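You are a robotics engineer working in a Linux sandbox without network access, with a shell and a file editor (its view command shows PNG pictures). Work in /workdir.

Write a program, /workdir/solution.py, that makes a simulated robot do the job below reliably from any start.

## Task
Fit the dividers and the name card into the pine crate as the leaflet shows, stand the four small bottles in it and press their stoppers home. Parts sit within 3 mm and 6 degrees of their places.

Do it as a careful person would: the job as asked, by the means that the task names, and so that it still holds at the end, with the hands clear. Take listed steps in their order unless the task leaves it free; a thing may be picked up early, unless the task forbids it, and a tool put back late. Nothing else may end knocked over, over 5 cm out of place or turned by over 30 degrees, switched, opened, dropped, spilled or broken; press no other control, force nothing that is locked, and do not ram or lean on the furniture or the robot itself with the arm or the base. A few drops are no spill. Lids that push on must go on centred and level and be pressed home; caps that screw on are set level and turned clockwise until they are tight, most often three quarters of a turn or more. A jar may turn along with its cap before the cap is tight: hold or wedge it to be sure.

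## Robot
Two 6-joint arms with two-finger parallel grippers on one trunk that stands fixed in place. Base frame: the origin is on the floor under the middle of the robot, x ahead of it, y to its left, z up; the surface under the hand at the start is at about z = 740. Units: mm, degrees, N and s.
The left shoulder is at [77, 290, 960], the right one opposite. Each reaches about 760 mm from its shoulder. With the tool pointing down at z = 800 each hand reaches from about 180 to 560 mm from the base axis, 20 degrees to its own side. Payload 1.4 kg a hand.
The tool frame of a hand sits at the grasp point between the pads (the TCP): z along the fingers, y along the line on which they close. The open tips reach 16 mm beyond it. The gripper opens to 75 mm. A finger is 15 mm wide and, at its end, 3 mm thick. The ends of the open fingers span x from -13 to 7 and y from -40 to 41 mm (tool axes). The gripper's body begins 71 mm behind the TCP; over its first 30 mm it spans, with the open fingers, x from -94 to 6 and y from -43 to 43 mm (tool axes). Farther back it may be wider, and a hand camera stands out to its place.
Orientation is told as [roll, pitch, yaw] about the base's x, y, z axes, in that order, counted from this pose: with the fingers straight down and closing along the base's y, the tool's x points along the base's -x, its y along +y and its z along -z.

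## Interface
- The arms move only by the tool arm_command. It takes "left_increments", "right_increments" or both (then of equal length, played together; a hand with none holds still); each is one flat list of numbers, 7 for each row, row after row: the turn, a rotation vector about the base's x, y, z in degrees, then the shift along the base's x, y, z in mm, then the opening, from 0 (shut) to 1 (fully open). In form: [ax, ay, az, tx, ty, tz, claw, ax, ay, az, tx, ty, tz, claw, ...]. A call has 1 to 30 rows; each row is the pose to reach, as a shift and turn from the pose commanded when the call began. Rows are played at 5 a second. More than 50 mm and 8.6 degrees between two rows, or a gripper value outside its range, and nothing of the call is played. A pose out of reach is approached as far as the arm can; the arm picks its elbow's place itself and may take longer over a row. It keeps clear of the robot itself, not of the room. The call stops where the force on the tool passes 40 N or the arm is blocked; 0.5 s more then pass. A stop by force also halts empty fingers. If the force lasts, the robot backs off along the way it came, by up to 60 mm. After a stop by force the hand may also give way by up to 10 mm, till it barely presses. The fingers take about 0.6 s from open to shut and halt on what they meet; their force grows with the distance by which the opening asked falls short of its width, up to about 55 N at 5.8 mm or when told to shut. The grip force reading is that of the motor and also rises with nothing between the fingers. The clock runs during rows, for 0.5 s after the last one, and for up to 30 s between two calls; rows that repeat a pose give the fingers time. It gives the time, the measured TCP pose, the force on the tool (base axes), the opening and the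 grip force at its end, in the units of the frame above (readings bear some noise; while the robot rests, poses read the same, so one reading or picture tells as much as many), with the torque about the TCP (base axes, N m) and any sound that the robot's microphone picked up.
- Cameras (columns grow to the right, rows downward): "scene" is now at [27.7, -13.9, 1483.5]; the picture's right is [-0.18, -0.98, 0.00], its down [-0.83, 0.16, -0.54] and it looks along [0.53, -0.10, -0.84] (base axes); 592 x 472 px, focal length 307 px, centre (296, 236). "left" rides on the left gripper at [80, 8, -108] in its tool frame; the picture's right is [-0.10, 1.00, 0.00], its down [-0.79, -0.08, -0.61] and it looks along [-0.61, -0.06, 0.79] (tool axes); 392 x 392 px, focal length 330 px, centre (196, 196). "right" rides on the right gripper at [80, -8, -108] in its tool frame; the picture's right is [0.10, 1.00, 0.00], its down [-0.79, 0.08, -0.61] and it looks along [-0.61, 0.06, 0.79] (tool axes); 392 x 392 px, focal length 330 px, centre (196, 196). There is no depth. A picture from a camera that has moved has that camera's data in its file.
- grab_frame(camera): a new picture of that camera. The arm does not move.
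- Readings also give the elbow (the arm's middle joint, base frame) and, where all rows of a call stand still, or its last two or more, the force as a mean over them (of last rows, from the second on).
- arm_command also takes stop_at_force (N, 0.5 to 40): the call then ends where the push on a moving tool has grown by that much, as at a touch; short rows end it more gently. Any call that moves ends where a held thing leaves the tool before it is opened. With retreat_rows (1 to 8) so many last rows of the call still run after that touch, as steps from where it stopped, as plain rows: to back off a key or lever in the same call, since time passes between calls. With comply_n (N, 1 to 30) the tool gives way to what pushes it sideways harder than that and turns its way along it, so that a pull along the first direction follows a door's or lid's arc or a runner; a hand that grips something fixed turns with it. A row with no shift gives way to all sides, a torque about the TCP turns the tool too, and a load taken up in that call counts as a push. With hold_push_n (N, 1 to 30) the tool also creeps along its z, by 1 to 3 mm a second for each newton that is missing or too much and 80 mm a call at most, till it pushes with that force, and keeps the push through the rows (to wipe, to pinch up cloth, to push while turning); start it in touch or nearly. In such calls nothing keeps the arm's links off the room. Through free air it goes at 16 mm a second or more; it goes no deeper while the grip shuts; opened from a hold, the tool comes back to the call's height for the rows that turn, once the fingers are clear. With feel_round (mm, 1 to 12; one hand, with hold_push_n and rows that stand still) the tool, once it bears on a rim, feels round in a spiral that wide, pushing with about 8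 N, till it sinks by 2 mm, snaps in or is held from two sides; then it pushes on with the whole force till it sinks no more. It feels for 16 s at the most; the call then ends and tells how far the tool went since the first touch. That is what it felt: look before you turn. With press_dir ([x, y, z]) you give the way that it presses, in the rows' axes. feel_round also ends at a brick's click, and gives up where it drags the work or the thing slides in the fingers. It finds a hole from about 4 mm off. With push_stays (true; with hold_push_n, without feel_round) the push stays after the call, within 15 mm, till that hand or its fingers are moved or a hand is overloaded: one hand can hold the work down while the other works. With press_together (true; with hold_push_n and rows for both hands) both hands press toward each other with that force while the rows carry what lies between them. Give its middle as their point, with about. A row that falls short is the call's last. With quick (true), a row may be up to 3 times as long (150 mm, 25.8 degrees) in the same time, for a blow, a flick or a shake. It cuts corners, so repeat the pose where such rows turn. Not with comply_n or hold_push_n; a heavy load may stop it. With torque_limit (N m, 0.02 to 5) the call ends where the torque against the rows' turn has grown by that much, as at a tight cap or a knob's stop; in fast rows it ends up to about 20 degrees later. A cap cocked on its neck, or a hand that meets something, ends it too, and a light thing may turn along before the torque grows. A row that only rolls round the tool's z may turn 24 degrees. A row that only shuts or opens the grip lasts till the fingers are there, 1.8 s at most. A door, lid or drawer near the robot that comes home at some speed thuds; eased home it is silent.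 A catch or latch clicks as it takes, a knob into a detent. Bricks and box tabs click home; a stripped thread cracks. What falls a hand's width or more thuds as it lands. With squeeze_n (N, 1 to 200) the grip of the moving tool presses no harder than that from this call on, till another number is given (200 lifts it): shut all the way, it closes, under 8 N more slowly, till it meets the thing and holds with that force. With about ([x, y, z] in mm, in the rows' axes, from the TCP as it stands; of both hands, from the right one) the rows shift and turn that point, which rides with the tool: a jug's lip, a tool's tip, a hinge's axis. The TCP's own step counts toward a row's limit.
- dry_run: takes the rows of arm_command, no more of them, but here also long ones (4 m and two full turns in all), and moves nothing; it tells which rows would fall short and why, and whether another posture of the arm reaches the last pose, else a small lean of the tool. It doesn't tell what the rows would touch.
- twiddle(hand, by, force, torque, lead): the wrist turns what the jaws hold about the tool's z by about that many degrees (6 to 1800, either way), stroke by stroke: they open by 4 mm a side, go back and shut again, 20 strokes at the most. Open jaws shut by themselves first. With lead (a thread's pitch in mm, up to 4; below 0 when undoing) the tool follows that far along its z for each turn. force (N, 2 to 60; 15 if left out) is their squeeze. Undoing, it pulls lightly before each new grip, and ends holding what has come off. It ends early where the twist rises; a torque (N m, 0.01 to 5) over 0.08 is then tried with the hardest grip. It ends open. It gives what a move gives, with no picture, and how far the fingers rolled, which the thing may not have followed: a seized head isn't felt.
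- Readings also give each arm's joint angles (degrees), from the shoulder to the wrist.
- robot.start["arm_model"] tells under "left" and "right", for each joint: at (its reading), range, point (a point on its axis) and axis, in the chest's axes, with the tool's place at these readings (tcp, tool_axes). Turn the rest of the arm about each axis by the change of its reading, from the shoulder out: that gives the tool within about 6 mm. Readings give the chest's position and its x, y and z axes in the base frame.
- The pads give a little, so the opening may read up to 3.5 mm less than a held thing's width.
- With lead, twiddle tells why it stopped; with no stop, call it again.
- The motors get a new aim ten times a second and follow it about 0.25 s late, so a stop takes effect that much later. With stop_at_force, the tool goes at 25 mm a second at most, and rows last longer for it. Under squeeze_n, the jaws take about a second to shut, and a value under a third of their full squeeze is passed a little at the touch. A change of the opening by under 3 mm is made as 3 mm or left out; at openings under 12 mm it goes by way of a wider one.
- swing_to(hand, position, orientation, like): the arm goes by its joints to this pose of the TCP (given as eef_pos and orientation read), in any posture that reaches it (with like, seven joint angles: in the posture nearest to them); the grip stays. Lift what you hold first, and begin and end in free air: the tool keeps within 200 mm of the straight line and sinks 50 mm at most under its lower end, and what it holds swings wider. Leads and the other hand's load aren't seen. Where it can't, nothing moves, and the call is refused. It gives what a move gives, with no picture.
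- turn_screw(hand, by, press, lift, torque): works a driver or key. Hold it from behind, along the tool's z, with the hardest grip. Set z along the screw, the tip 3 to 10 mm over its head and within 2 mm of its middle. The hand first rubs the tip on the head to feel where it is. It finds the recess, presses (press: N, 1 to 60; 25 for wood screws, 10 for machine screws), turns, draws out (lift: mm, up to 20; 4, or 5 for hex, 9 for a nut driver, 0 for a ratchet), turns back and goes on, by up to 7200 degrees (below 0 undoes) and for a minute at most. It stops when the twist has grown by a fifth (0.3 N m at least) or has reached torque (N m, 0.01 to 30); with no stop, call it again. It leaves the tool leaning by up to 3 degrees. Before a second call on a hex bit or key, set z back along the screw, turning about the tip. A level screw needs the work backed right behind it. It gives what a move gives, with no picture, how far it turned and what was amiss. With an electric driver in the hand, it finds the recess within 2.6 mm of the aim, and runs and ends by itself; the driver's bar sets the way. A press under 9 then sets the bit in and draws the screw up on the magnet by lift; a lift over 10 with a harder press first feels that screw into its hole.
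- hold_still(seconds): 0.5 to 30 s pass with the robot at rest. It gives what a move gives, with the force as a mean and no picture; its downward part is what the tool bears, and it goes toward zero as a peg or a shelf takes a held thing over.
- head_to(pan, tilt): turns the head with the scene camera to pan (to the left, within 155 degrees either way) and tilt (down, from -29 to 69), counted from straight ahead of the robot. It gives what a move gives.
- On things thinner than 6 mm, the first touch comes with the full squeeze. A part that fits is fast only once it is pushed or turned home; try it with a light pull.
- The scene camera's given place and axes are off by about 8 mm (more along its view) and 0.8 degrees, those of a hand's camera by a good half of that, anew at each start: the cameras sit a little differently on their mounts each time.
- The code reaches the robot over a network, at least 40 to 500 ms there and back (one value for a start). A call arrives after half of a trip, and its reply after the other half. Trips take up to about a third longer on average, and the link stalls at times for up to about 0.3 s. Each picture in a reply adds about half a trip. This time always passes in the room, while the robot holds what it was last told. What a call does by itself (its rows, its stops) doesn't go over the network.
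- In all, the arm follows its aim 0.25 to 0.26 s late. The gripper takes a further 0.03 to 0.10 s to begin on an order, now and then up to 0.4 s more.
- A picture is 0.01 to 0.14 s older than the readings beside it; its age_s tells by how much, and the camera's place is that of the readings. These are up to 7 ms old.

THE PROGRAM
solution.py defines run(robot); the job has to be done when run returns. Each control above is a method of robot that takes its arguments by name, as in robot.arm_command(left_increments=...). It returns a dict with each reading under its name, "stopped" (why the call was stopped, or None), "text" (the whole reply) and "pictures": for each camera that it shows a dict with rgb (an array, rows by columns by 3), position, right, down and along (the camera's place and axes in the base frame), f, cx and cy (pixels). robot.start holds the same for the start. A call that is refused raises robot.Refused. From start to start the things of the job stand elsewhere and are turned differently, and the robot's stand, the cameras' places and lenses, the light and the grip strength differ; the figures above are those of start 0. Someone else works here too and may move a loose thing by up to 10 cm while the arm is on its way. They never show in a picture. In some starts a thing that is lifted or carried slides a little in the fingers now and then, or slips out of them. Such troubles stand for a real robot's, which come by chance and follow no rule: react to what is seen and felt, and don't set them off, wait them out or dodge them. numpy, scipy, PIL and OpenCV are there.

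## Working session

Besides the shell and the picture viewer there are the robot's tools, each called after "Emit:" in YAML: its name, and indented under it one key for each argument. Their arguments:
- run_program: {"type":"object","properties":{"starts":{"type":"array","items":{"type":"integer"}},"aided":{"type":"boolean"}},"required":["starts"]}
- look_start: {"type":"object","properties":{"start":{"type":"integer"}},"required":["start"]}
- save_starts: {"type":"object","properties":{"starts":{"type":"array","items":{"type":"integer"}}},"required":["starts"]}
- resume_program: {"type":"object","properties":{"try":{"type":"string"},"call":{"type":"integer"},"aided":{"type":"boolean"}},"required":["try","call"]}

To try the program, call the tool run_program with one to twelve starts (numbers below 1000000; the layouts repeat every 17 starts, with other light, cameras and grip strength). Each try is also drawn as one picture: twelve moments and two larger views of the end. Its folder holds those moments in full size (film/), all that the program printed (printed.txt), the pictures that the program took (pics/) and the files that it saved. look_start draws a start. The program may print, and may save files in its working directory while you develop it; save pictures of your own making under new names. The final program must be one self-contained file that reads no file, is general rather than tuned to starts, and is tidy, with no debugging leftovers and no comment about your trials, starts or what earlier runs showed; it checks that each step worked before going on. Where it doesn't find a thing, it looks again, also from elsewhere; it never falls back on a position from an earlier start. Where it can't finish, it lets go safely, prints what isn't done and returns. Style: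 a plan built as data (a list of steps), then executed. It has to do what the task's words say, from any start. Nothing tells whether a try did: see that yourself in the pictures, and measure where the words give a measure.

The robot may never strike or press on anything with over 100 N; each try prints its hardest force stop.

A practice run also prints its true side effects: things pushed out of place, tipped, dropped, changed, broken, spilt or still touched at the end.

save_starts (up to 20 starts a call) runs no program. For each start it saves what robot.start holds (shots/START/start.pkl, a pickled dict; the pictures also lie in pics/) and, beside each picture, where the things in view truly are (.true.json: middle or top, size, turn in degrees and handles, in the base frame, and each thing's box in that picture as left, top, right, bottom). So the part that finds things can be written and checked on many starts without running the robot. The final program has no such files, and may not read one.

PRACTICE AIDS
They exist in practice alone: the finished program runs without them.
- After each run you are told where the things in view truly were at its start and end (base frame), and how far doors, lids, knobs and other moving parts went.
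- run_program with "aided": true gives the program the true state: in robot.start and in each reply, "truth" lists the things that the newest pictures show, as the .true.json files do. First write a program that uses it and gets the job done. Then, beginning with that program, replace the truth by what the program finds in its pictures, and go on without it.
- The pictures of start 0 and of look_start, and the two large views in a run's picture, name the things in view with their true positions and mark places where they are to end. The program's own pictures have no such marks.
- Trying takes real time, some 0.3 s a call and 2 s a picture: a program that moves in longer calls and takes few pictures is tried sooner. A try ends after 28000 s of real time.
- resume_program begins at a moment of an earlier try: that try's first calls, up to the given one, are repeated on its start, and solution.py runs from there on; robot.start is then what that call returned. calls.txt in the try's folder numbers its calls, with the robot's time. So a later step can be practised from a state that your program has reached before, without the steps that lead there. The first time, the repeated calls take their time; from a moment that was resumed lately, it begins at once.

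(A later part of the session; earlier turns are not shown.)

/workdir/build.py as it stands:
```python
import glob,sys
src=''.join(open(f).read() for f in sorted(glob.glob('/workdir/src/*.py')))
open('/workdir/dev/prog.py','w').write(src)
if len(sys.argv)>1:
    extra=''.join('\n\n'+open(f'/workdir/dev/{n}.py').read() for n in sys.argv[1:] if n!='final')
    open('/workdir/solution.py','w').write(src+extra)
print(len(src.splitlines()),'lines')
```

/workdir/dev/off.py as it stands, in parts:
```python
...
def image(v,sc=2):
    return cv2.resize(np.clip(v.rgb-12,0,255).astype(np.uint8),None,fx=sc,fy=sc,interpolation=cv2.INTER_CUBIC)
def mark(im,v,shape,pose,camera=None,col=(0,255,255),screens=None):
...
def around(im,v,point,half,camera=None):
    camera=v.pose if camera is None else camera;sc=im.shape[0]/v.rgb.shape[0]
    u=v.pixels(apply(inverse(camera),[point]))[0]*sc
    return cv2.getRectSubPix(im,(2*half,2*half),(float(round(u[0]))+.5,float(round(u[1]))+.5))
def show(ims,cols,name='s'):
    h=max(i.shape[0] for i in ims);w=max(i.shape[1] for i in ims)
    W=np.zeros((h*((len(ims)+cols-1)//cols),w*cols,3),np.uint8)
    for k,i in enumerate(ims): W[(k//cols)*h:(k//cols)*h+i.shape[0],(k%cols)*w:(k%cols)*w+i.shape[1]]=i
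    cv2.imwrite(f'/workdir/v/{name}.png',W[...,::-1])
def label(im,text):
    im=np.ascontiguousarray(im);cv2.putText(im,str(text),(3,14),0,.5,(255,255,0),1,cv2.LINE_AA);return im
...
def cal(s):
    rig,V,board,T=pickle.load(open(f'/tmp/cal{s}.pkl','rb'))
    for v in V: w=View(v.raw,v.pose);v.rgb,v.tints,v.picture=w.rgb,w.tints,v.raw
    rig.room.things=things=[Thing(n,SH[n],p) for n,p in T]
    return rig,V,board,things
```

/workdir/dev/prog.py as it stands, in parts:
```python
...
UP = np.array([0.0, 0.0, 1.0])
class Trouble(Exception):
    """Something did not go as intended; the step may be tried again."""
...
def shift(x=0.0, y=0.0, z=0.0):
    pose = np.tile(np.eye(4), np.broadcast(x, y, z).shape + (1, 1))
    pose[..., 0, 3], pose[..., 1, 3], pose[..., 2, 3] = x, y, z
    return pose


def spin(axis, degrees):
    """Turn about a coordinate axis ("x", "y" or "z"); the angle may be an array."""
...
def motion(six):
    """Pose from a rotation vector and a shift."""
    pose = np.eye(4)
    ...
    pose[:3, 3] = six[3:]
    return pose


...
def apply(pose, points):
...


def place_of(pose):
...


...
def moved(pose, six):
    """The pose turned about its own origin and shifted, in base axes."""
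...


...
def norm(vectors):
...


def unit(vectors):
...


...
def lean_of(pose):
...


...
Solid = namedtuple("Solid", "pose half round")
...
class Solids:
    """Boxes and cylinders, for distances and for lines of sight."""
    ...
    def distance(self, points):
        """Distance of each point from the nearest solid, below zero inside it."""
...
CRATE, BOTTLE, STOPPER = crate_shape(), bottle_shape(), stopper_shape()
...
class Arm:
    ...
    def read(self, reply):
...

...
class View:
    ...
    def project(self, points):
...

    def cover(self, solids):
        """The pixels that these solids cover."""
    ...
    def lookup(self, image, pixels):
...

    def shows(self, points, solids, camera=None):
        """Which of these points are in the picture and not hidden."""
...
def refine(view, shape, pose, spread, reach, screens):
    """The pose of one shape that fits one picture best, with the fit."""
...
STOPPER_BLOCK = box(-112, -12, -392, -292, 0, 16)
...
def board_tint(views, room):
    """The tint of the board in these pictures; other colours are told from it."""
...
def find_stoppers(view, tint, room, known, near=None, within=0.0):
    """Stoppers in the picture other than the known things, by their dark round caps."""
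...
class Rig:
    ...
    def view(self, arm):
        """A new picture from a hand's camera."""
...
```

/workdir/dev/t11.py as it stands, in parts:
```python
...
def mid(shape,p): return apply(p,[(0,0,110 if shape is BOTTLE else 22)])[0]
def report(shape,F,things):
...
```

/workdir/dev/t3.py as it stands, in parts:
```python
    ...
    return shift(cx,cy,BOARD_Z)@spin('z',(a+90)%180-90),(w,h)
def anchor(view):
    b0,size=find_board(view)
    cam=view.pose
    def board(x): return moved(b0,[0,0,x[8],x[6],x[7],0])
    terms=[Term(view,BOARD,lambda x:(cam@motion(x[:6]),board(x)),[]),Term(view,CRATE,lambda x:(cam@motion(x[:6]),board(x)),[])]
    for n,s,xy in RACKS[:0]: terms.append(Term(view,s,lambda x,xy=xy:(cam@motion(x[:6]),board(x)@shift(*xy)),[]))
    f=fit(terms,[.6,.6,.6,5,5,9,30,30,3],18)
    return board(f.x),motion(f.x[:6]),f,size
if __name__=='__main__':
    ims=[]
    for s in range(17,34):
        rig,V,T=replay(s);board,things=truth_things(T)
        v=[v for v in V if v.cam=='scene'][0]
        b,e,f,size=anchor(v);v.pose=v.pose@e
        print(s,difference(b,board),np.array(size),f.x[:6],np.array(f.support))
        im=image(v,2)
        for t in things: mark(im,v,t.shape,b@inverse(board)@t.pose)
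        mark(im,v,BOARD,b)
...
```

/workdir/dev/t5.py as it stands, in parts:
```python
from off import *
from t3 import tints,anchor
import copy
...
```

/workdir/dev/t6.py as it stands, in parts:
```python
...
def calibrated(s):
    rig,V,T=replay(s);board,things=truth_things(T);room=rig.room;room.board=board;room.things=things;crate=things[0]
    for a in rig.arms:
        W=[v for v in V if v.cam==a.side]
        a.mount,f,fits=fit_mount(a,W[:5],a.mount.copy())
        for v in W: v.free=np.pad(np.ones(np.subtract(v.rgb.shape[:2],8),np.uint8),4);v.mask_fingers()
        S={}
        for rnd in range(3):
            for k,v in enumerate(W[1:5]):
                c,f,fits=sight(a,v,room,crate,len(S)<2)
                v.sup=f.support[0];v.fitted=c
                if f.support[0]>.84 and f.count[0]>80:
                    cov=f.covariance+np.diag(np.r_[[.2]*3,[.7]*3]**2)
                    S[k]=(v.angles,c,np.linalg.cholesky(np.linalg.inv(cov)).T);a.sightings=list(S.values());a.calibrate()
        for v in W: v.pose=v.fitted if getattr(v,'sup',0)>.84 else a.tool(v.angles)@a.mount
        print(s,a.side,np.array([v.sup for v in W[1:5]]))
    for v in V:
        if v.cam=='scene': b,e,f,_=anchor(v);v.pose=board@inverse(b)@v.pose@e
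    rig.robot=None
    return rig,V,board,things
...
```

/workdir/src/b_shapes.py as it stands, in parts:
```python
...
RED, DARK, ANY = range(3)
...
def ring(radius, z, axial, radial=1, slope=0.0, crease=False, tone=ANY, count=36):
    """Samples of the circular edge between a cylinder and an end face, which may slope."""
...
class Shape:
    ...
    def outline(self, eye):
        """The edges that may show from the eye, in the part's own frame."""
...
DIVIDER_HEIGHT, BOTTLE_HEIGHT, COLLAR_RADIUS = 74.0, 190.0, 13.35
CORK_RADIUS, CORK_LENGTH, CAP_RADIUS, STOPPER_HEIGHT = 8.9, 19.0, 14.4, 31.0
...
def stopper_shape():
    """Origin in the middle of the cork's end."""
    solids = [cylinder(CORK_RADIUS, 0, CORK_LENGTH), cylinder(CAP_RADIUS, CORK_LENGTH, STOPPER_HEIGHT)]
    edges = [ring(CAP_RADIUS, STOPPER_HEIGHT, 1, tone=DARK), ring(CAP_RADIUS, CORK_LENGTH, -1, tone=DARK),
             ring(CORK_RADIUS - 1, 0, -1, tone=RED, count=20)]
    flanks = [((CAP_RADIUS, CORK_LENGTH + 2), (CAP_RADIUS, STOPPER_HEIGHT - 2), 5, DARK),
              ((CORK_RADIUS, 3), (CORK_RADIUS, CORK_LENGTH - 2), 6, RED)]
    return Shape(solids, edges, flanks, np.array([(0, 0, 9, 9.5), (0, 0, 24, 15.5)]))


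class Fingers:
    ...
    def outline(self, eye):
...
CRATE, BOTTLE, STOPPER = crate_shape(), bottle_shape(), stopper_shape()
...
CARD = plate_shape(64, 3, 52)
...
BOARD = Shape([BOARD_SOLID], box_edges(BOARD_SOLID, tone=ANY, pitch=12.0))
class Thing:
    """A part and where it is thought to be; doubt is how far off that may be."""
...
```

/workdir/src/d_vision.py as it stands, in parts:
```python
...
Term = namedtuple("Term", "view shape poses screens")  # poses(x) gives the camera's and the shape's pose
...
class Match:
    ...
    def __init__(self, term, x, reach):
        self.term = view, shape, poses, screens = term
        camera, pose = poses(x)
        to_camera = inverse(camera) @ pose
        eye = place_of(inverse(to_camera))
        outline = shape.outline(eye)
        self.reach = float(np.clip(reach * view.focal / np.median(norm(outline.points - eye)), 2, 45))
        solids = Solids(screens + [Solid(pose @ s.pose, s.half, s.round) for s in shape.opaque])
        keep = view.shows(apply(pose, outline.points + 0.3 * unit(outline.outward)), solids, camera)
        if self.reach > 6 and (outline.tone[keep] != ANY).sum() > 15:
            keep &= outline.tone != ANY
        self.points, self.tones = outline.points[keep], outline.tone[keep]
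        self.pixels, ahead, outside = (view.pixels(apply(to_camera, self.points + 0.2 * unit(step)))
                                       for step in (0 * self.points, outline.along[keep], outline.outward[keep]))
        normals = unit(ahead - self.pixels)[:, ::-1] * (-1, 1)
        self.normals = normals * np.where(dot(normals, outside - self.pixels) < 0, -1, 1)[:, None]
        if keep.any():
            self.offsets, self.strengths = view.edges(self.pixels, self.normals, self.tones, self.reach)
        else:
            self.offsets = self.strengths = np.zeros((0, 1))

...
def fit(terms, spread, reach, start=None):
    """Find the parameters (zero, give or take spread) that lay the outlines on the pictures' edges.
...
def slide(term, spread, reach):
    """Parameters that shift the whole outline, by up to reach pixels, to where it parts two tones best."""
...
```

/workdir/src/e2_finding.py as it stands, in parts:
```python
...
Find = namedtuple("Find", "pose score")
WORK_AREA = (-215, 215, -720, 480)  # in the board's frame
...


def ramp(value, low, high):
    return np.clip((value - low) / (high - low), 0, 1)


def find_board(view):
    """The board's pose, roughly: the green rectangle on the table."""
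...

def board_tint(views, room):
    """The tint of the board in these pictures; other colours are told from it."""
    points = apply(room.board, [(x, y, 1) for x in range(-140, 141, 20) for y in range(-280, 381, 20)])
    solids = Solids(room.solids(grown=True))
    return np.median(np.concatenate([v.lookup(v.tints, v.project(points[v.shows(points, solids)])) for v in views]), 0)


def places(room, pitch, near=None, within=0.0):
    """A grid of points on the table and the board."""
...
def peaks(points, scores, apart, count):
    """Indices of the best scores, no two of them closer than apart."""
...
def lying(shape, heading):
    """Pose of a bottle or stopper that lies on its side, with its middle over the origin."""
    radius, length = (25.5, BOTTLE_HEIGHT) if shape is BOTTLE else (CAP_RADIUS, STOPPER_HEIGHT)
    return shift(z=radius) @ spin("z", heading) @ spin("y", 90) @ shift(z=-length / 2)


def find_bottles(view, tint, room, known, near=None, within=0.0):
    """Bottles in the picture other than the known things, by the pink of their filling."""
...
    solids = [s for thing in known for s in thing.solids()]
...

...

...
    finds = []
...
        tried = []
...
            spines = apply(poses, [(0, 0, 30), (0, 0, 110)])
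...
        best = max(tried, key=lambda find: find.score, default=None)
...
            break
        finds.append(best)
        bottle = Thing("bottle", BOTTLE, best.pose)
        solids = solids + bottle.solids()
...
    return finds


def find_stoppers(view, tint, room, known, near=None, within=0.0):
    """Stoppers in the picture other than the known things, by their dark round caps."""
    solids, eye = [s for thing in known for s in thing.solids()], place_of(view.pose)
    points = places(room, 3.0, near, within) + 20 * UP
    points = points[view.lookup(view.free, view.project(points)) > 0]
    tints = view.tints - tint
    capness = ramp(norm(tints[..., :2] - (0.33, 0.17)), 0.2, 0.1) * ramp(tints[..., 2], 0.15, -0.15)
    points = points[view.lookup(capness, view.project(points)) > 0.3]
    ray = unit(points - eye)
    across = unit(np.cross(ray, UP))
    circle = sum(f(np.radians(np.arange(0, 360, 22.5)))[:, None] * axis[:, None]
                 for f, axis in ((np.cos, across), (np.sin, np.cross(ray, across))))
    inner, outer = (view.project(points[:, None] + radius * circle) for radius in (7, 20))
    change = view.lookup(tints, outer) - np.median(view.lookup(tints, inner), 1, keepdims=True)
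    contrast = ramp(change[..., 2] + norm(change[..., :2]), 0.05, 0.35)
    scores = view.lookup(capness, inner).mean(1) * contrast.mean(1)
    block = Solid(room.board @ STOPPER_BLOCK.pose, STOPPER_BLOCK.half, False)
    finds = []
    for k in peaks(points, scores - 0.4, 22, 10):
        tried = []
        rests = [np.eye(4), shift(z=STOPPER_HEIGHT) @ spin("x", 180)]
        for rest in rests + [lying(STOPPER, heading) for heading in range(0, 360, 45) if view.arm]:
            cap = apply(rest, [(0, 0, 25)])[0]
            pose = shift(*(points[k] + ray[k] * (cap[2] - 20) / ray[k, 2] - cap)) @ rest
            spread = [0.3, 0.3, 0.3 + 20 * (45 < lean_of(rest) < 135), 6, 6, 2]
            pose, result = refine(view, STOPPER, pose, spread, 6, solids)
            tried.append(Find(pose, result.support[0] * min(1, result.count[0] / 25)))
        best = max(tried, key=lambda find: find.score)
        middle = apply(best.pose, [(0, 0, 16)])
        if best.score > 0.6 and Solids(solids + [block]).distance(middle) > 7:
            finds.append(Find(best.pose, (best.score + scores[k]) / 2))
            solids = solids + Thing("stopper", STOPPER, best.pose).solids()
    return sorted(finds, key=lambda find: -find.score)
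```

View /workdir/v/s.png

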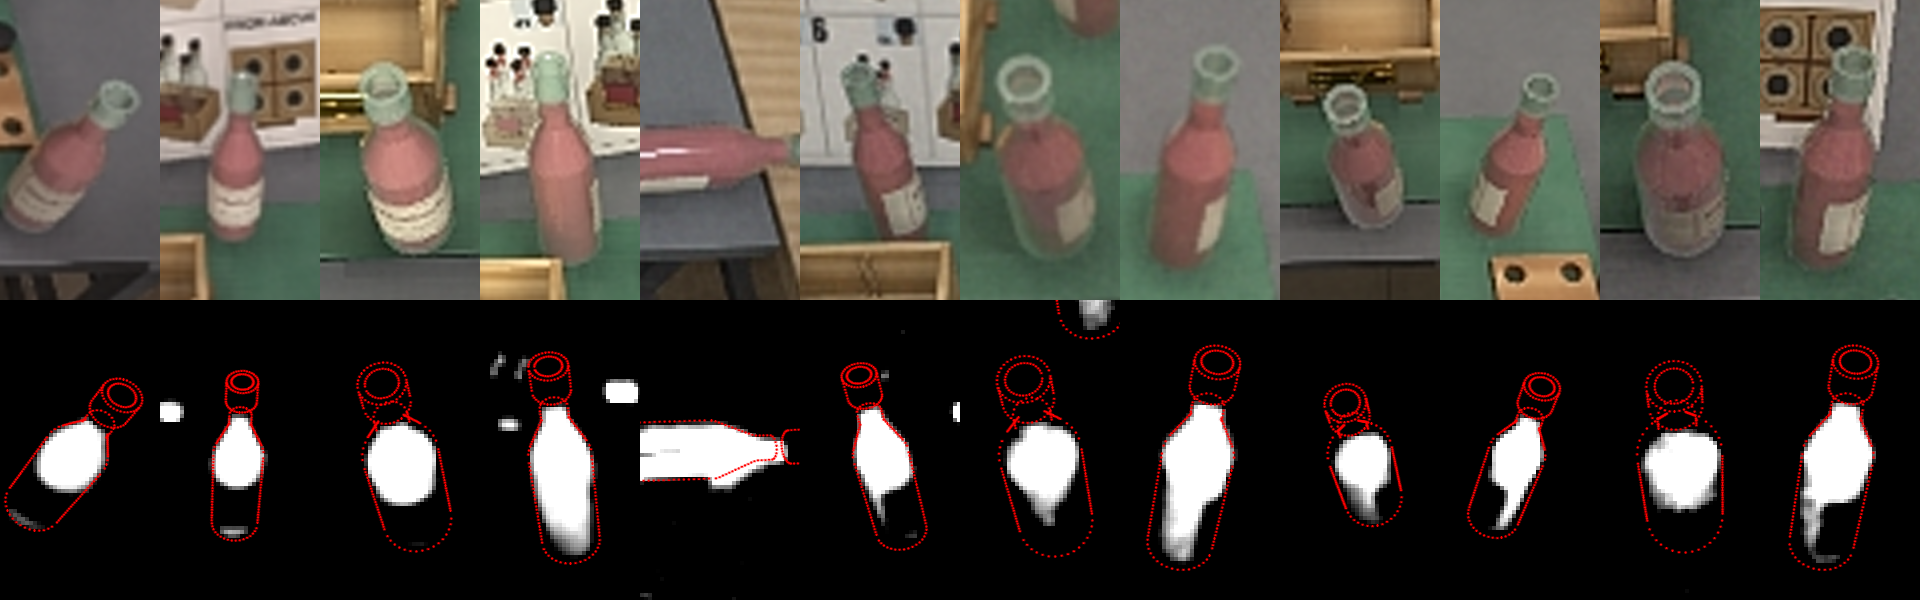

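```bash
cd /workdir; python3 - <<'E'
s=open('src/e2_finding.py').read()
old=s[s.index('FILLING = '):s.index('def ramp')]
s=s.replace(old,'''# Samples of a bottle's picture: height on its axis, offset across it, and the weights of pink and of pale glass
STENCIL = np.array([(z, side * r, 1 / 24, 0) for z, r in ((94, 16), (100, 16), (106, 16), (112, 14), (118, 12), (124, 10), (130, 7), (136, 5))
                    for side in (-1, 0, 1)]
                   + [(z, side * r, -1 / 20, 0) for z, r in ((95, 30), (110, 29), (125, 27), (140, 24), (170, 5)) for side in (-1, 1)]
                   + [(z, side * 9, 0, 1 / 20) for z in (172, 178, 184, 190) for side in (-1, 1)]
                   + [(z, side * 10, 1 / 80, 0) for z in (10, 30, 50, 70) for side in (-1, 1)])


''')
old=s[s.index('def find_bottles'):s.index('def find_stoppers')]
s=s.replace(old,'''def find_bottles(view, tint, room, known, near=None, within=0.0):
    """Bottles in the picture other than the known things, by the pink of their filling."""
    tints, eye = view.tints - tint, place_of(view.pose)
    classes = np.dstack([ramp(tints @ (1, 1, 0), 0.54, 0.72), ramp(norm(tints[..., :2] - (0.18, 0.07)), 0.13, 0.06)])
    solids = [s for thing in known for s in thing.solids()]
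    classes[view.cover([s for thing in known if thing.shape in (BOTTLE, CARD) for s in thing.solids(grown=2)])] = 0
    classes[view.free == 0] = 0

    def scores(poses):
        axis = poses[:, None, :3, 2]
        spine = place_of(poses)[:, None] + STENCIL[:, :1] * axis
        pixels = view.project(spine + STENCIL[:, 1:2] * unit(np.cross(axis, spine - eye)))
        return (view.lookup(classes, pixels) * STENCIL[:, 2:]).sum((1, 2)) / 1.4

    standing = shift(*places(room, 3.0, near, within).T)
    fallen = shift(*places(room, 7.0, near, within + 40).T)
    fallen = fallen[view.lookup(classes[..., 0], view.project(place_of(fallen) + 25 * UP)) > 0.1]
    groups = [standing, np.concatenate([fallen @ lying(BOTTLE, heading) for heading in range(0, 360, 10)])]
    groups = [poses[view.lookup(classes[..., 0], view.project(apply(poses, [(0, 0, 112)])[:, 0])) > 0.3] for poses in groups]
    finds = []
    while len(finds) < 4:
        tried = []
        for poses, on_side in zip(groups, (False, True)):
            spines = apply(poses, [(0, 0, 30), (0, 0, 110)])
            free = Solids(solids).distance(spines).min(1, initial=1e3) > 18
            for k in peaks(spines.reshape(-1, 6), scores(poses) * free - 0.25, 14, 4):
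                pose, result = refine(view, BOTTLE, poses[k], [0.3, 0.3, 0.3 + 6 * on_side, 6, 6, 2], 6, solids)
                score = (scores(pose[None])[0] + result.support[0]) / 2 * min(1, result.count[0] / 40)
                tried.append(Find(pose, score - (0.02 if view.arm else 0.12) * on_side))
        best = max(tried, key=lambda find: find.score, default=None)
        if best is None or best.score < 0.48:
            break
        finds.append(best)
        bottle = Thing("bottle", BOTTLE, best.pose)
        solids = solids + bottle.solids()
        classes[view.cover(bottle.solids(grown=1))] = 0
    return finds


''')
open('src/e2_finding.py','w').write(s)
s=open('src/b_shapes.py').read()
print(s.count('glass'))
E
python3 build.py; cd dev; python3 t11.py $(seq 17 33)
```

```text
3
1004 lines
17 B  0.91/9 0.84/1 0.83/1 0.75/1  | S  0.95/1 0.92/2 0.91/2 0.89/3  1.3 0.4
18 B  0.96/3 0.92/2 0.90/1 0.86/1  | S  0.97/1 0.94/1 0.93/1 MISS 1.5 0.4
19 B  0.90/1 0.89/3 0.76/3 0.55/6  | S  0.96/1 0.94/1 0.93/1 0.90/1  1.4 0.3
20 B  0.94/1 0.92/2 0.92/1 0.90/1  | S  1.00/1 1.00/1 1.00/0 0.93/2  1.4 0.4
21 B  0.93/1 0.92/2 0.87/1 0.83/1  | S  1.00/1 0.92/1 MISSMISS 1.4 0.4
22 B  0.96/1 0.95/0 0.90/1 0.90/1  | S  1.00/1 0.97/0 0.95/1 0.92/2 FALSE0.69(472,-314)  1.4 0.4
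23 B  0.97/5 0.90/1 0.82/6 0.71/9  | S  1.00/6 1.00/6 1.00/6 0.81/7 FALSE0.55(310,189) FALSE0.52(705,551) FALSE0.52(298,-292)  1.5 0.4
24 B  0.96/2 0.94/2 0.93/2 0.91/1  | S  1.00/2 1.00/1 0.93/1 MISS 1.3 0.4
25 B  0.94/1 0.90/3 0.89/1 0.83/2  | S  1.00/1 1.00/1 0.96/0 0.94/1 FALSE0.72(368,-176) FALSE0.57(759,498)  1.4 0.4
26 B  0.96/0 0.93/1 0.86/11 0.67/1  | S  1.00/1 0.95/1 0.92/2 MISS 1.3 0.3
27 B  0.92/1 0.91/1 0.89/2 0.61/6  | S  0.96/0 0.94/1 0.94/0 0.91/0  1.3 0.4
28 B  0.97/1 0.99/1 0.94/1 0.88/1  | S  1.00/1 0.95/1 0.95/1 0.94/2  1.3 0.4
29 B  0.99/1 0.95/1 0.94/1 0.88/1  | S  1.00/1 1.00/1 0.94/2 0.94/1 FALSE0.57(701,544)  1.3 0.4
30 B  0.88/11 0.83/18 0.83/7 0.76/11  | S  1.00/12 1.00/11 0.98/12 0.95/11 FALSE0.61(651,-216)  1.5 0.4
31 B  0.91/1 0.88/3 0.87/3 0.81/2  | S  0.96/1 0.96/1 0.93/1 0.92/1 FALSE0.69(761,325)  1.4 0.4
32 B  0.91/1 0.89/1 0.87/1 0.85/3  | S  0.96/1 0.96/1 0.95/1 0.88/1  1.4 0.3
33 B  0.94/1 0.91/5 0.91/8 0.66/2  | S  0.97/2 0.97/1 0.90/2 0.61/14@180  1.2 0.3
```

```bash
cd /workdir/dev; cat > t13.py <<'E'
from t11 import *
R={BOTTLE:[],STOPPER:[]}
for s in map(int,sys.argv[1:]):
    rig,V,board,things=cal(s);room=rig.room
    for cam in ('left','right'):
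        W=[v for v in V if v.cam==cam][1:];room.things=things;tint=board_tint(W[:4],room)
        for v in W[4:]:
            for t in things[4:]:
                m=mid(t.shape,t.pose);P=apply(t.pose,[(0,0,z) for z in ((100,140,190) if t.shape is BOTTLE else (12,31))])
                if norm(m-place_of(v.pose))>330 or not v.shows(P,Solids(room.solids([t]))).all(): continue
                t0=time.time()
                F=(find_bottles if t.shape is BOTTLE else find_stoppers)(v,tint,room,[u for u in things if u is not t],m+(40,-40,0),130)
                o,miss=report(t.shape,F,[t]);R[t.shape].append(f'{s}.{v.index}{"L" if lean_of(t.pose)>5 else ""}:{o}'+' MISS'*len(miss))
for k in R: print(*R[k],sep=' | ');print()
E
python3 t13.py $(seq 17 33)
```

```text
17.19: FALSE0.78(372,-38) MISS | 17.34: 0.80/3 | 18.16: FALSE0.80(664,-32) MISS | 18.20: 0.88/5 | 18.32: 0.91/5 | 18.32: 0.75/4 | 19.32L: 0.80/3 | 19.36: 0.82/2 | 19.36: 0.85/6 | 20.34: 0.81/3 | 20.36: 0.77/3 | 21.19: FALSE0.77(677,86) MISS | 21.32: 0.87/10 | 22.19: 0.83/1 | 22.34: 0.65/6 | 23.16: 0.86/3 | 23.34L: 0.85/3 | 24.31: 0.90/1 | 25.19: 0.72/1 | 25.31: MISS | 25.35: 0.88/2 | 26.20: 0.73/1 | 26.33L: 0.79/6 | 26.35: 0.66/2 | 27.19: FALSE0.73(260,-20) MISS | 27.30L: 0.83/6 | 28.16: MISS | 28.16: 0.84/2 | 28.34: 0.70/1 | 29.17: 0.83/3 | 29.17: 0.82/8 | 29.36: 0.84/2 | 30.18: 0.72/2 | 30.32: 0.75/4 | 30.32: MISS | 31.31: 0.82/3 | 32.17: 0.81/7 | 32.35: 0.86/2 | 33.19: 0.76/23 | 33.31L: 0.78/5 | 33.35: 0.87/2

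17.32: 0.98/2 | 17.36: 0.92/3 | 17.36: 0.94/4 | 17.36: 0.99/4 | 18.34: MISS | 18.34: MISS | 18.36: 0.99/1 | 18.36: 0.97/2 | 19.19: 0.90/1 | 19.19: 0.91/2 | 19.34: 0.91/2 | 19.34: MISS | 20.17: 0.93/2 | 20.17: 0.88/2 | 20.17: 0.86/2 | 20.19: 0.90/1 | 20.19: 0.91/2 | 20.19: MISS | 20.32: 0.99/5 | 21.17L: MISS | 21.34: 0.92/4 | 21.36: 0.90/6 | 22.32: 1.00/5 | 22.32: 0.95/4 | 22.36: 0.97/5 | 23.18: 0.82/3 | 23.18: 0.54/10 | 23.32L: MISS | 23.36: 0.97/7 FALSE0.93(332,2) | 23.36: 0.85/3 | 24.29: MISS | 24.33: 0.97/1 | 25.31: 0.98/1 | 25.31: 0.93/2 | 25.33: 0.99/2 | 26.37: 0.95/3 | 26.37: 0.97/2 | 27.32: 0.99/3 | 27.34: 0.96/5 | 27.34: 0.98/4 | 28.18: 0.98/2 | 28.32: MISS | 28.32: 0.99/1 | 28.32: MISS | 28.36: 0.95/2 | 28.36: 0.93/3 FALSE0.73(221,-241) | 29.19: 0.96/1 | 29.34: 0.95/4 | 29.34: MISS | 29.39: MISS | 30.30: MISS | 30.34: MISS | 30.34: 0.92/4 | 31.29: 0.97/5 | 31.29: 0.97/5 | 31.33: 0.70/4 | 32.19: 0.95/2 | 32.19: 0.94/1 | 32.33: 0.96/2 | 32.37: 1.00/1 | 32.37: 0.89/1 | 33.33: 0.97/2 | 33.33: MISS
```

```bash
cd /workdir/dev; cat > t14.py <<'E'
from t11 import *
ims=[]
for a in sys.argv[1:]:
    s,i=map(int,a.split('.'))
    rig,V,board,things=cal(s);room=rig.room;v=[v for v in V if v.index==i][0]
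    W=[w for w in V if w.cam==v.cam][1:];tint=board_tint(W[:4],room)
    for t in things[4:]:
        if t.shape is not STOPPER: continue
        m=mid(t.shape,t.pose);P=apply(t.pose,[(0,0,z) for z in (12,31)])
        if norm(m-place_of(v.pose))>330 or not v.shows(P,Solids(room.solids([t]))).all(): continue
        F=find_stoppers(v,tint,room,[u for u in things if u is not t],m+(40,-40,0),130)
        o,miss=report(t.shape,F,[t])
        if miss or F[0].score<.75:
            im=mark(image(v,3),v,STOPPER,t.pose)
            ims.append(label(around(im,v,m,120),a+' %.2f %.2f %.2f'%tuple(v.lookup(v.tints-tint,v.project(m)))))
show(ims,8)
E
python3 t14.py 18.34 19.34 20.19 21.17 23.18 23.32 24.29 28.32 29.34 29.39 30.30 30.34 31.33 33.33 && echo ok
```

```text
ok
```

View /workdir/v/s.png

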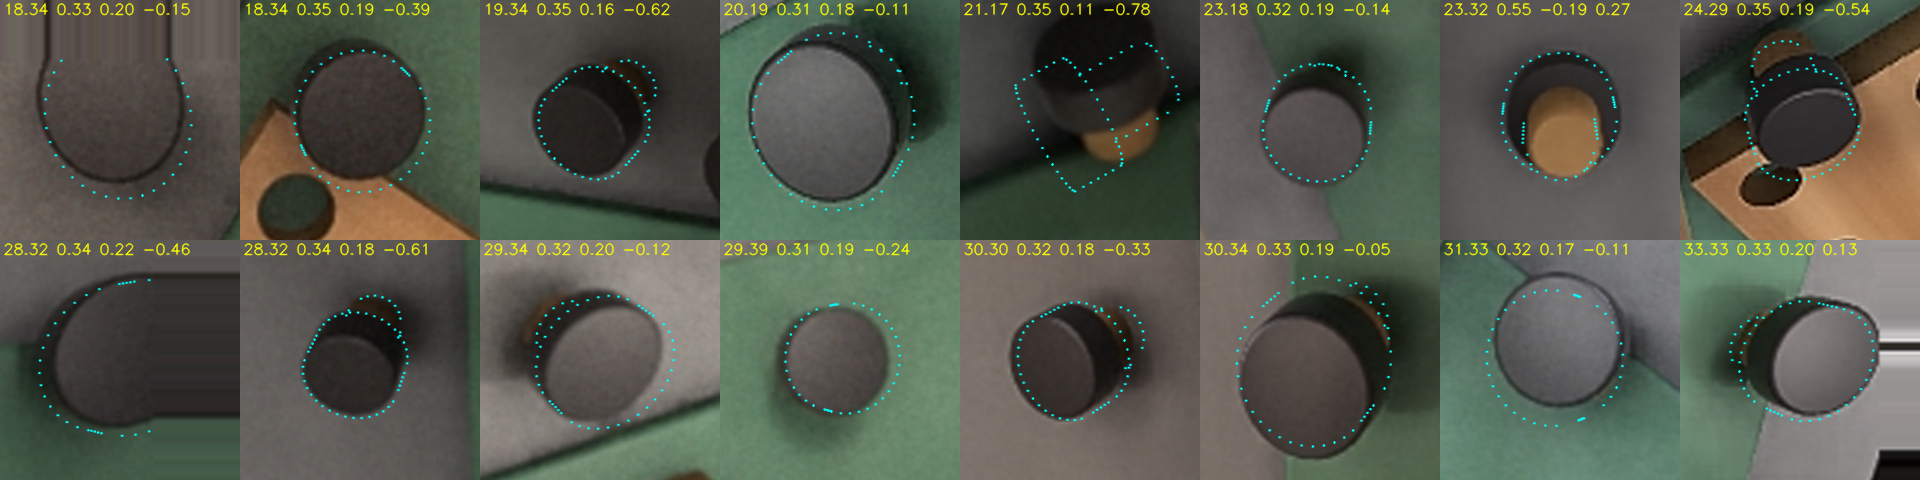

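```bash
cd /workdir; python3 - <<'E'
s=open('src/e2_finding.py').read()
old=s[s.index('def find_stoppers'):]
s=s.replace(old,'''def find_stoppers(view, tint, room, known, near=None, within=0.0):
    """Stoppers in the picture other than the known things, by the dark rims of their caps."""
    solids, eye = [s for thing in known for s in thing.solids()], place_of(view.pose)
    block = Solid(room.board @ STOPPER_BLOCK.pose, STOPPER_BLOCK.half, False)
    points = places(room, 3.0, near, within) + 20 * UP
    points = points[view.lookup(view.free, view.project(points)) > 0]
    points = points[Solids(solids + [block]).distance(points - 6 * UP) > 9]
    tints = view.tints - tint
    darkest = cv2.erode(tints[..., 2], np.ones((3, 3))) if view.arm else tints[..., 2]
    grey = ramp(norm(tints[..., :2] - (0.33, 0.17)), 0.22, 0.12)
    points = points[view.lookup(cv2.dilate(grey, np.ones((25, 25))), view.project(points)) > 0.5]
    ray = unit(points - eye)
    across = unit(np.cross(ray, UP))
    spokes = sum(f(np.radians(np.arange(0, 360, 30)))[:, None] * axis[:, None]
                 for f, axis in ((np.cos, across), (np.sin, np.cross(ray, across))))
    *inner, outer = (view.project(points[:, None] + radius * spokes) for radius in (6, 9, 11.5, 14, 21))
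    depth = view.lookup(darkest, outer) - np.min([view.lookup(darkest, pixels) for pixels in inner], 0)
    contrast = ramp(depth + norm(view.lookup(tints, outer)[..., :2] - (0.33, 0.17)), 0.06, 0.3)
    scores = (contrast * np.maximum(view.lookup(grey, inner[0]), view.lookup(grey, inner[2]))).mean(1)
    rests = [np.eye(4), shift(z=STOPPER_HEIGHT) @ spin("x", 180)] + [lying(STOPPER, a) for a in range(0, 360, 30)]
    finds = []
    for k in peaks(points, scores - 0.5, 9, 16):
        if Solids(solids).distance(points[k:k + 1]) < 9:
            continue
        tried = []
        for rest in rests:
            cap = apply(rest, [(0, 0, 25)])[0]
            pose = shift(*(points[k] + ray[k] * (cap[2] - 20) / ray[k, 2] - cap)) @ rest
            tried.append(weigh_stopper(view, tint, pose, 7, solids))
            if tried[0].score > 0.85:
                break
        best = max(tried, key=lambda find: find.score)
        if best.score > 0.68 and Solids(solids + [block]).distance(apply(best.pose, [(0, 0, 20)])) > 7:
            finds.append(best)
            solids = solids + Thing("stopper", STOPPER, best.pose).solids()
    return sorted(finds, key=lambda find: -find.score)


def weigh_stopper(view, tint, pose, reach, screens):
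    """Fit a stopper near this pose. It scores by its outline, less where cap and cork have the wrong colours."""
    on_side = 45 < lean_of(pose) < 135
    pose, result = refine(view, STOPPER, pose, [0.3 + 3 * on_side] * 2 + [0.3 + 20 * on_side, 6, 6, 2.5], reach, screens)
    points = apply(pose, STOPPER_SKIN)
    seen = view.shows(points, Solids(screens + Thing("stopper", STOPPER, pose).solids()))
    corky = ramp(view.lookup(view.tints, view.project(points))[:, 1] - tint[1], 0.06, -0.08)
    wrong = abs(corky - (STOPPER_SKIN[:, 2] < CORK_LENGTH))[seen]
    return Find(pose, result.support[0] * min(1, result.count[0] / 30) - wrong.sum() / max(len(wrong), 1))
''')
s=s.replace('''

def ramp(''','''STOPPER_SKIN = np.array([(r * np.cos(a), r * np.sin(a), z) for r, z in ((4, 0), (8.9, 5), (8.9, 11), (12, 19), (14.4, 25), (10, 31), (5, 31))
                         for a in np.radians(np.arange(0, 360, 36))])


def ramp(''')
s=s.replace('''    radius, length = (25.5, BOTTLE_HEIGHT) if shape is BOTTLE else (CAP_RADIUS, STOPPER_HEIGHT)
    return shift(z=radius) @ spin("z", heading) @ spin("y", 90) @ shift(z=-length / 2)''','''    height, lean, length = (25.5, 90, BOTTLE_HEIGHT) if shape is BOTTLE else (13.3, 76, STOPPER_HEIGHT)
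    return shift(z=height) @ spin("z", heading) @ spin("y", lean) @ shift(z=-length / 2)''')
open('src/e2_finding.py','w').write(s)
s=open('src/b_shapes.py').read()
s=s.replace("ring(CAP_RADIUS, STOPPER_HEIGHT, 1, tone=DARK)","ring(CAP_RADIUS, STOPPER_HEIGHT, 1, crease=True, tone=DARK)")
open('src/b_shapes.py','w').write(s)
E
python3 build.py; cd dev; sed -i 's/^for k in R: print.*/print(*R[STOPPER],sep=" | ")/; s/for t in things\[4:\]:/for t in [t for t in things if t.shape is STOPPER]:/' t13.py;  python3 t13.py $(seq 17 33) & python3 t11.py $(seq 17 33) | cut -d'|' -f2 > /tmp/o; wait; cat -n /tmp/o
```

```text
1020 lines
17.32: 0.80/2 | 17.36: 0.84/4 | 17.36: 0.80/4 | 17.36: 0.89/5 | 18.34: 0.73/3 | 18.34: MISS | 18.36: 0.78/1 | 18.36: 0.90/2 | 19.19: 0.80/2 | 19.19: 0.79/2 | 19.34: 0.73/3 | 19.34: 0.82/3 | 20.17: 0.69/2 | 20.17: 0.91/2 | 20.17: MISS | 20.19: 0.76/2 | 20.19: 0.79/2 | 20.19: MISS | 20.32: 0.86/6 | 21.17L: MISS | 21.34: 0.85/4 | 21.36: 0.77/7 | 22.32: 1.00/5 | 22.32: 0.87/4 | 22.36: 0.90/5 | 23.18: 0.86/3 | 23.18: 0.69/3 | 23.32L: 0.97/1 | 23.36: 0.93/8 FALSE0.85(333,4) | 23.36: 0.73/5 | 24.29: MISS | 24.33: 0.90/2 | 25.31: 0.90/2 | 25.31: 0.91/3 | 25.33: 0.93/2 | 26.37: 0.85/3 | 26.37: 0.88/3 | 27.32: 0.91/3 | 27.34: 0.84/5 | 27.34: 0.89/4 | 28.18: 0.80/2 | 28.32: 0.74/2 | 28.32: 0.84/1 | 28.32: 0.81/3 | 28.36: 0.87/3 | 28.36: FALSE0.71(235,-188) 0.69/3 | 29.19: 0.82/2 | 29.34: 0.73/4 | 29.34: MISS | 29.39: 0.82/3 | 30.30: 0.76/4 | 30.34: 0.72/3 | 30.34: 0.79/12 | 31.29: 0.86/5 | 31.29: 0.76/5 | 31.33: 0.79/10 | 32.19: 0.93/2 | 32.19: 0.81/1 | 32.33: 0.85/3 | 32.37: 0.96/1 | 32.37: 0.78/1 | 33.33: 0.77/2 | 33.33: 0.72/2
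     1	 S  0.74/4 MISSMISSMISS 1.6 4.2
     2	 S  0.79/0 0.71/1 MISSMISS 1.9 3.3
     3	 S  0.70/11@77 MISSMISSMISS 1.6 3.8
     4	 S  0.89/1 0.88/0 0.86/1 MISS 1.8 2.9
     5	 S  0.88/1 0.86/9@91 0.69/1 MISS 1.6 2.7
     6	 S  0.87/1 0.86/1 0.76/0 0.71/1  1.7 3.5
     7	 S  FALSE0.87(677,159) 0.86/6 0.85/7 0.84/6 0.81/6  2.0 2.5
     8	 S  0.85/1 0.85/1 0.75/21@76 MISS 1.7 3.3
     9	 S  0.78/0 0.75/0 0.72/3 MISS 1.6 3.6
    10	 S  0.81/0 0.80/1 0.72/1 MISS 1.5 3.8
    11	 S  0.74/1 0.71/1 0.71/1 0.69/0 FALSE0.68(371,-383)  1.5 2.6
    12	 S  0.88/1 0.85/0 0.79/1 MISS 1.7 2.9
    13	 S  0.82/1 0.77/1 FALSE0.71(686,-9) 0.68/1 MISS 1.5 3.0
    14	 S  0.86/12 0.83/11 0.80/12 MISS 1.6 3.1
    15	 S  0.73/1 FALSE0.73(707,-156) MISSMISSMISS 1.6 3.4
    16	 S  0.80/3 0.79/2 0.76/2 FALSE0.71(744,172) FALSE0.71(726,117) MISS 1.6 3.0
    17	 S  0.86/2 0.85/2 0.74/11 0.73/1  1.4 1.6
```

```bash
cd /workdir/dev; python3 t9.py stopper; cat > t15.py <<'E'
from t11 import *
ims=[]
for a in sys.argv[1:]:
    s,i=map(int,a.split('.'))
    rig,V,board,things=cal(s);room=rig.room;v=[v for v in V if v.index==i][0]
    W=[w for w in V if w.cam==v.cam][1:];tint=board_tint(W[:4],room)
    for t in things[4:]:
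        if t.shape is not STOPPER: continue
        m=mid(t.shape,t.pose);P=apply(t.pose,[(0,0,z) for z in (12,31)])
        if norm(m-place_of(v.pose))>330 or not v.shows(P,Solids(room.solids([t]))).all(): continue
        poses=[t.pose] if not 45<lean_of(t.pose)<135 else [shift(*apply(t.pose,[(0,0,15.5)])[0,:2],740)@lying(STOPPER,h) for h in range(0,360,30)]
        f=max([weigh_stopper(v,tint,p,7,room.solids([t])) for p in poses],key=lambda f:f.score)
        r=refine(v,STOPPER,f.pose,[.1]*3+[.3]*3,1.6,room.solids([t]))[1]
        if f.score<.76:
            im=mark(image(v,3),v,STOPPER,f.pose)
            ims.append(label(around(im,v,m,120),a+' %.2f %.2f %d'%(f.score,r.support[0],r.count[0])))
show(ims,8)
E
python3 t15.py 18.34 19.34 20.17 20.19 21.17 23.18 24.29 29.34 30.34 33.33
```

```text
(0.0, 7.9, 'near') 392 found 0.98 [-0.89 -0.44 -0.  ]
(0.0, 7.9, 'side') 127 found 0.97 [-0.95 -0.43  0.06]
(0, 9, 'flank') 226 found 0.86 [-0.33 -0.09  0.19]
(12, 14, 'flank') 358 found 0.96 [-0.26 -0.12  0.01]
(19.0, 14.4, 'near') 949 found 0.94 [-0.13 -0.01  0.1 ]
(19.0, 14.4, 'side') 450 found 0.96 [-0.42 -0.2  -0.06]
(24, 14, 'flank') 539 found 0.96 [-0.1   0.03  0.14]
(31.0, 14.4, 'far') 940 found 0.94 [-0.23 -0.07 -0.  ]
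(31.0, 14.4, 'near') 958 found 0.99 [-0.9  -0.4  -0.01]
(31.0, 14.4, 'side') 1178 found 0.96 [-0.24 -0.02  0.31]
97 [-0.2  -0.22 -0.21  0.88  1.    0.03] [0.27 0.27 0.2  0.07 0.   0.12] [-0.6  -1.02 -0.6   0.87  0.    0.7 ]
```

View /workdir/v/s.png

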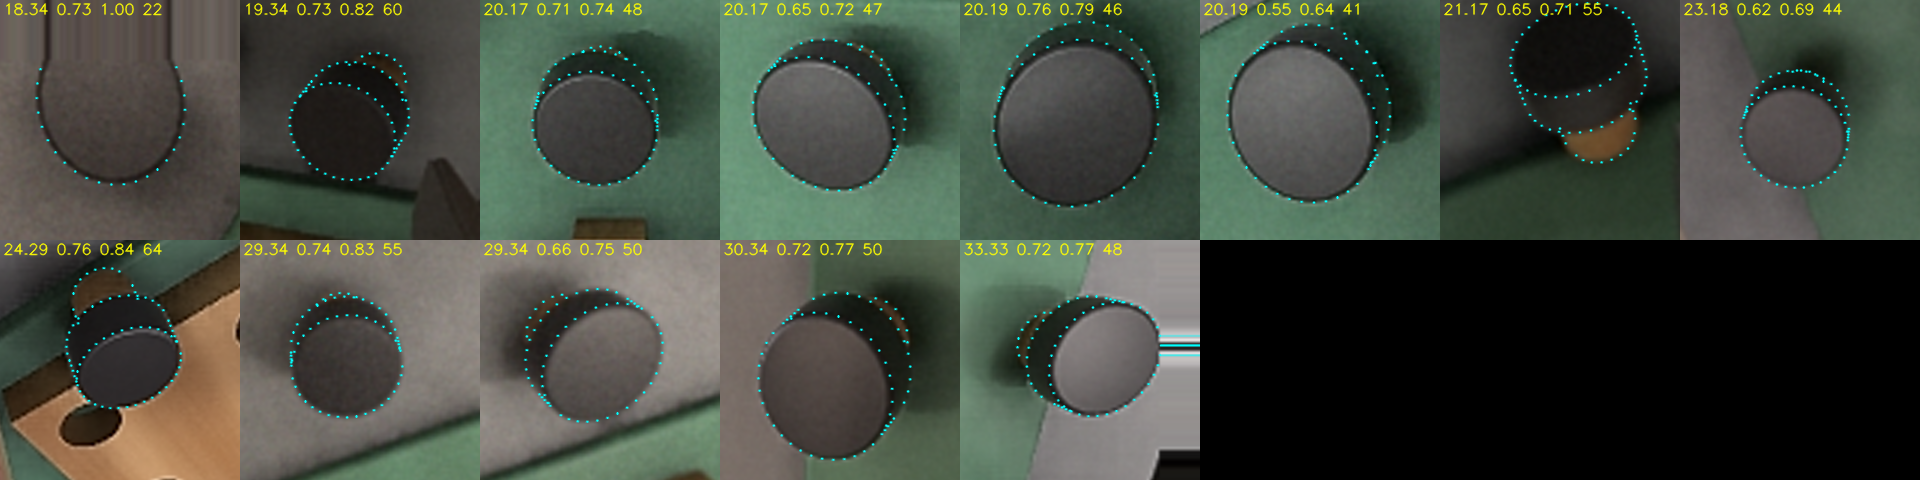

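```bash
cd /workdir; python3 - <<'E'
s=open('src/b_shapes.py').read()
s=s.replace("ring(CAP_RADIUS, STOPPER_HEIGHT, 1, crease=True, tone=DARK)","ring(CAP_RADIUS - 0.3, STOPPER_HEIGHT, 1, crease=True, tone=DARK)").replace("ring(CORK_RADIUS - 1, 0","ring(CORK_RADIUS - 1.5, 0")
open('src/b_shapes.py','w').write(s)
s=open('src/d_vision.py').read()
s=s.replace('''        self.reach = float(np.clip(reach * view.focal / np.median(norm(outline.points - eye)), 2, 45))
''','''        pixels_per_mm = view.focal / np.median(norm(outline.points - eye))
        self.reach = float(np.clip(reach * pixels_per_mm, 2, 45))
''').replace('''        if self.reach > 6 and''','''        keep &= outline.rim | (pixels_per_mm > 0.5)
        if self.reach > 6 and''')
open('src/d_vision.py','w').write(s)
s=open('src/e2_finding.py').read()
old=s[s.index('    rests = [np.eye(4), shift(z=STOPPER_HEIGHT)'):s.index('def weigh_stopper')]
s=s.replace(old,'''    finds = []
    for k in peaks(points, scores - 0.45, 10, 8 if view.arm else 30):
        tried = []
        for rest in STOPPER_RESTS[:None if view.arm else 1]:
            cap = apply(rest, [(0, 0, 25)])[0]
            pose = shift(*(points[k] + ray[k] * (cap[2] - 20) / ray[k, 2] - cap)) @ rest
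            tried.append(weigh_stopper(view, tint, pose, 7, solids))
            if tried[0].score > 0.75:
                break
        pose, score = max(tried, key=lambda find: find.score)
        if not view.arm:
            middle = view.lookup(tints, view.project(apply(pose, [(0, 0, 26)])))[0]
            score = (score + scores[k]) / 2 * ramp(middle[2], 0.3, -0.2) * ramp(norm(middle[:2] - (0.33, 0.17)), 0.5, 0.15)
        finds.append(Find(pose, score))
    kept = []
    for find in sorted(finds, key=lambda find: -find.score):
        if find.score > 0.55 and Solids(solids + [block]).distance(apply(find.pose, [(0, 0, 22)])) > 10:
            kept.append(find)
            solids = solids + Thing("stopper", STOPPER, find.pose).solids()
    return kept


''')
s=s.replace("    return Find(pose, result.support[0] * min(1, result.count[0] / 30) - wrong.sum() / max(len(wrong), 1))","    return Find(pose, result.support[0] * min(1, result.count[0] / 30) - bool(view.arm) * wrong.sum() / max(len(wrong), 1))")
s=s.replace('''def find_bottles(''','''STOPPER_RESTS = [np.eye(4), shift(z=STOPPER_HEIGHT) @ spin("x", 180)] + [lying(STOPPER, a) for a in range(0, 360, 30)]


def find_bottles(''')
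s=s.replace('''def board_tint(''','''def anchor(view):
    """Fit the board and the crate on it to a picture from the head: the board's pose and the camera's error."""
    rough = find_board(view)

    def poses(x):
        return view.pose @ motion(x[:6]), moved(rough, [0, 0, x[6], x[7], x[8], 0])

    terms = [Term(view, BOARD, poses, []), Term(view, CRATE, poses, [])]
    spread = np.array([0.6, 0.6, 0.6, 5, 5, 9, 2, 30, 30])
    starts = [slide(terms[1], spread, 20) + 9 * depth * np.eye(9)[5] for depth in (-1.5, 0, 1.5)]
    best = max([fit(terms, spread, 18)] + [fit(terms, spread, 7, start) for start in starts], key=lambda f: sum(f.support))
    if min(best.support) < 0.65:
        raise Trouble("the crate was not found on the board")
    return poses(best.x)[1], motion(best.x[:6])


def board_tint(''')
open('src/e2_finding.py','w').write(s)
E
python3 build.py; cd dev; sed -i 's/^from t3 import tints,anchor//' t5.py; sed -i 's/b,e,f,_=anchor(v)/b,e=anchor(v)/' t6.py; python3 t6.py >/dev/null; python3 t13.py $(seq 17 33) & python3 t11.py $(seq 17 33)  > /tmp/o; wait; cat /tmp/o
```

```text
1044 lines
17.32: 0.89/2 | 17.36: 0.85/3 | 17.36: 0.84/3 | 17.36: 0.92/4 | 18.34: MISS | 18.34: MISS | 18.36: 0.93/2 | 18.36: 0.91/2 | 19.19: 0.90/2 | 19.19: 0.84/2 | 19.34: 0.74/2 | 19.34: 0.82/2 | 20.17: 0.88/1 | 20.17: 0.92/2 | 20.17: 0.80/2 | 20.19: 0.61/2 | 20.19: 0.88/2 | 20.19: 0.77/2 | 20.32: 0.89/5 | 21.17L: 0.57/12@88 | 21.34: 0.87/4 | 21.36: 0.86/7 | 22.32: 1.00/5 | 22.32: 0.83/4 | 22.36: 0.93/5 | 23.18: 0.89/2 | 23.18: 0.82/2 | 23.32L: 0.94/2 | 23.36: 0.94/7 | 23.36: 0.80/2 | 24.29: MISS | 24.33: 0.91/1 | 25.31: 0.92/1 | 25.31: 0.88/2 | 25.33: 0.88/2 | 26.37: 0.87/2 | 26.37: 0.88/2 | 27.32: 0.92/3 | 27.34: 0.88/5 | 27.34: 0.90/4 | 28.18: 0.94/2 | 28.32: 0.81/2 | 28.32: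 0.93/2 | 28.32: 0.79/2 | 28.36: 0.91/2 | 28.36: 0.74/2 FALSE0.62(235,-189) | 29.19: 0.84/0 | 29.34: 0.81/4 | 29.34: 0.83/3 | 29.39: 0.94/3 | 30.30: 0.74/3 | 30.34: 0.71/3 | 30.34: 0.86/4 | 31.29: 0.86/5 | 31.29: 0.86/5 | 31.33: 0.98/4 | 32.19: 0.92/1 | 32.19: 0.87/1 | 32.33: 0.92/1 | 32.37: 0.98/2 | 32.37: 0.92/2 | 33.33: 0.89/2 | 33.33: 0.90/2
17 B  0.94/8 0.88/2 0.87/1 0.76/1  | S  0.99/3 0.98/2 0.97/2 0.96/4  1.7 1.1
18 B  0.97/3 0.92/1 0.92/1 0.83/2  | S  1.00/0 0.99/1 0.99/0 MISS 1.6 1.1
19 B  0.92/9 0.86/10 0.80/8 0.59/15@9  | S  0.99/12 0.99/11 0.97/6 0.96/6 FALSE0.65(348,-356)  1.9 1.1
20 B  0.94/0 0.92/2 0.89/1 0.87/1  | S  1.00/1 1.00/1 1.00/1 0.99/1  1.6 1.2
21 B  0.95/1 0.94/2 0.89/1 0.87/1  | S  1.00/1 0.96/1 0.84/18@77 FALSE0.59(362,-259) MISS 1.6 1.1
22 B  0.97/0 0.92/1 0.94/1 0.88/3  | S  1.00/1 1.00/1 1.00/1 0.98/1 FALSE0.82(213,-407) FALSE0.67(221,-321) FALSE0.61(215,-270) FALSE0.59(212,47) FALSE0.57(221,305) FALSE0.55(466,-310)  1.5 1.1
23 B  0.97/2 0.91/2 0.82/1 0.69/2  | S  1.00/1 1.00/1 0.98/1 FALSE0.68(315,193) MISS 1.9 1.4
24 B  0.95/1 0.93/2 0.92/3 0.91/1  | S  1.00/2 1.00/1 0.98/2 MISS 1.6 1.2
25 B  0.96/1 0.90/2 0.89/1 0.84/2  | S  1.00/2 1.00/1 1.00/0 1.00/1 FALSE0.58(745,465)  1.5 1.4
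26 B  0.97/1 0.92/1 0.87/9 0.67/2  | S  1.00/1 1.00/0 1.00/1 MISS 1.7 1.2
27 B  0.92/5 0.90/6 0.85/10 0.64/9  | S  1.00/3 0.98/5 0.98/4 0.96/6  1.8 1.1
28 B  0.99/0 0.96/1 0.95/1 0.84/0  | S  1.00/2 1.00/1 1.00/1 0.95/1 0.56/25  1.5 1.3
29 B  0.98/1 0.94/1 0.92/2 0.86/3  | S  1.00/2 1.00/1 1.00/1 0.99/2  1.7 1.1
30 B  0.90/2 0.89/2 0.84/7 0.73/0  | S  1.00/1 1.00/0 1.00/0 1.00/0 FALSE0.74(262,-369)  1.9 1.2
31 B  0.91/1 0.89/4 0.87/1 0.81/1  | S  1.00/1 0.99/1 0.99/1 0.98/1 FALSE0.67(384,-410) FALSE0.67(363,-286) FALSE0.64(408,-398)  1.6 1.2
32 B  0.93/1 0.88/1 0.87/1 0.87/3  | S  1.00/2 1.00/2 0.99/1 0.96/1  1.6 1.2
33 B  0.92/7 0.91/2 0.88/1 0.62/2  | S  1.00/1 0.94/1 0.91/2 FALSE0.70(258,108) MISS 1.6 1.2
```

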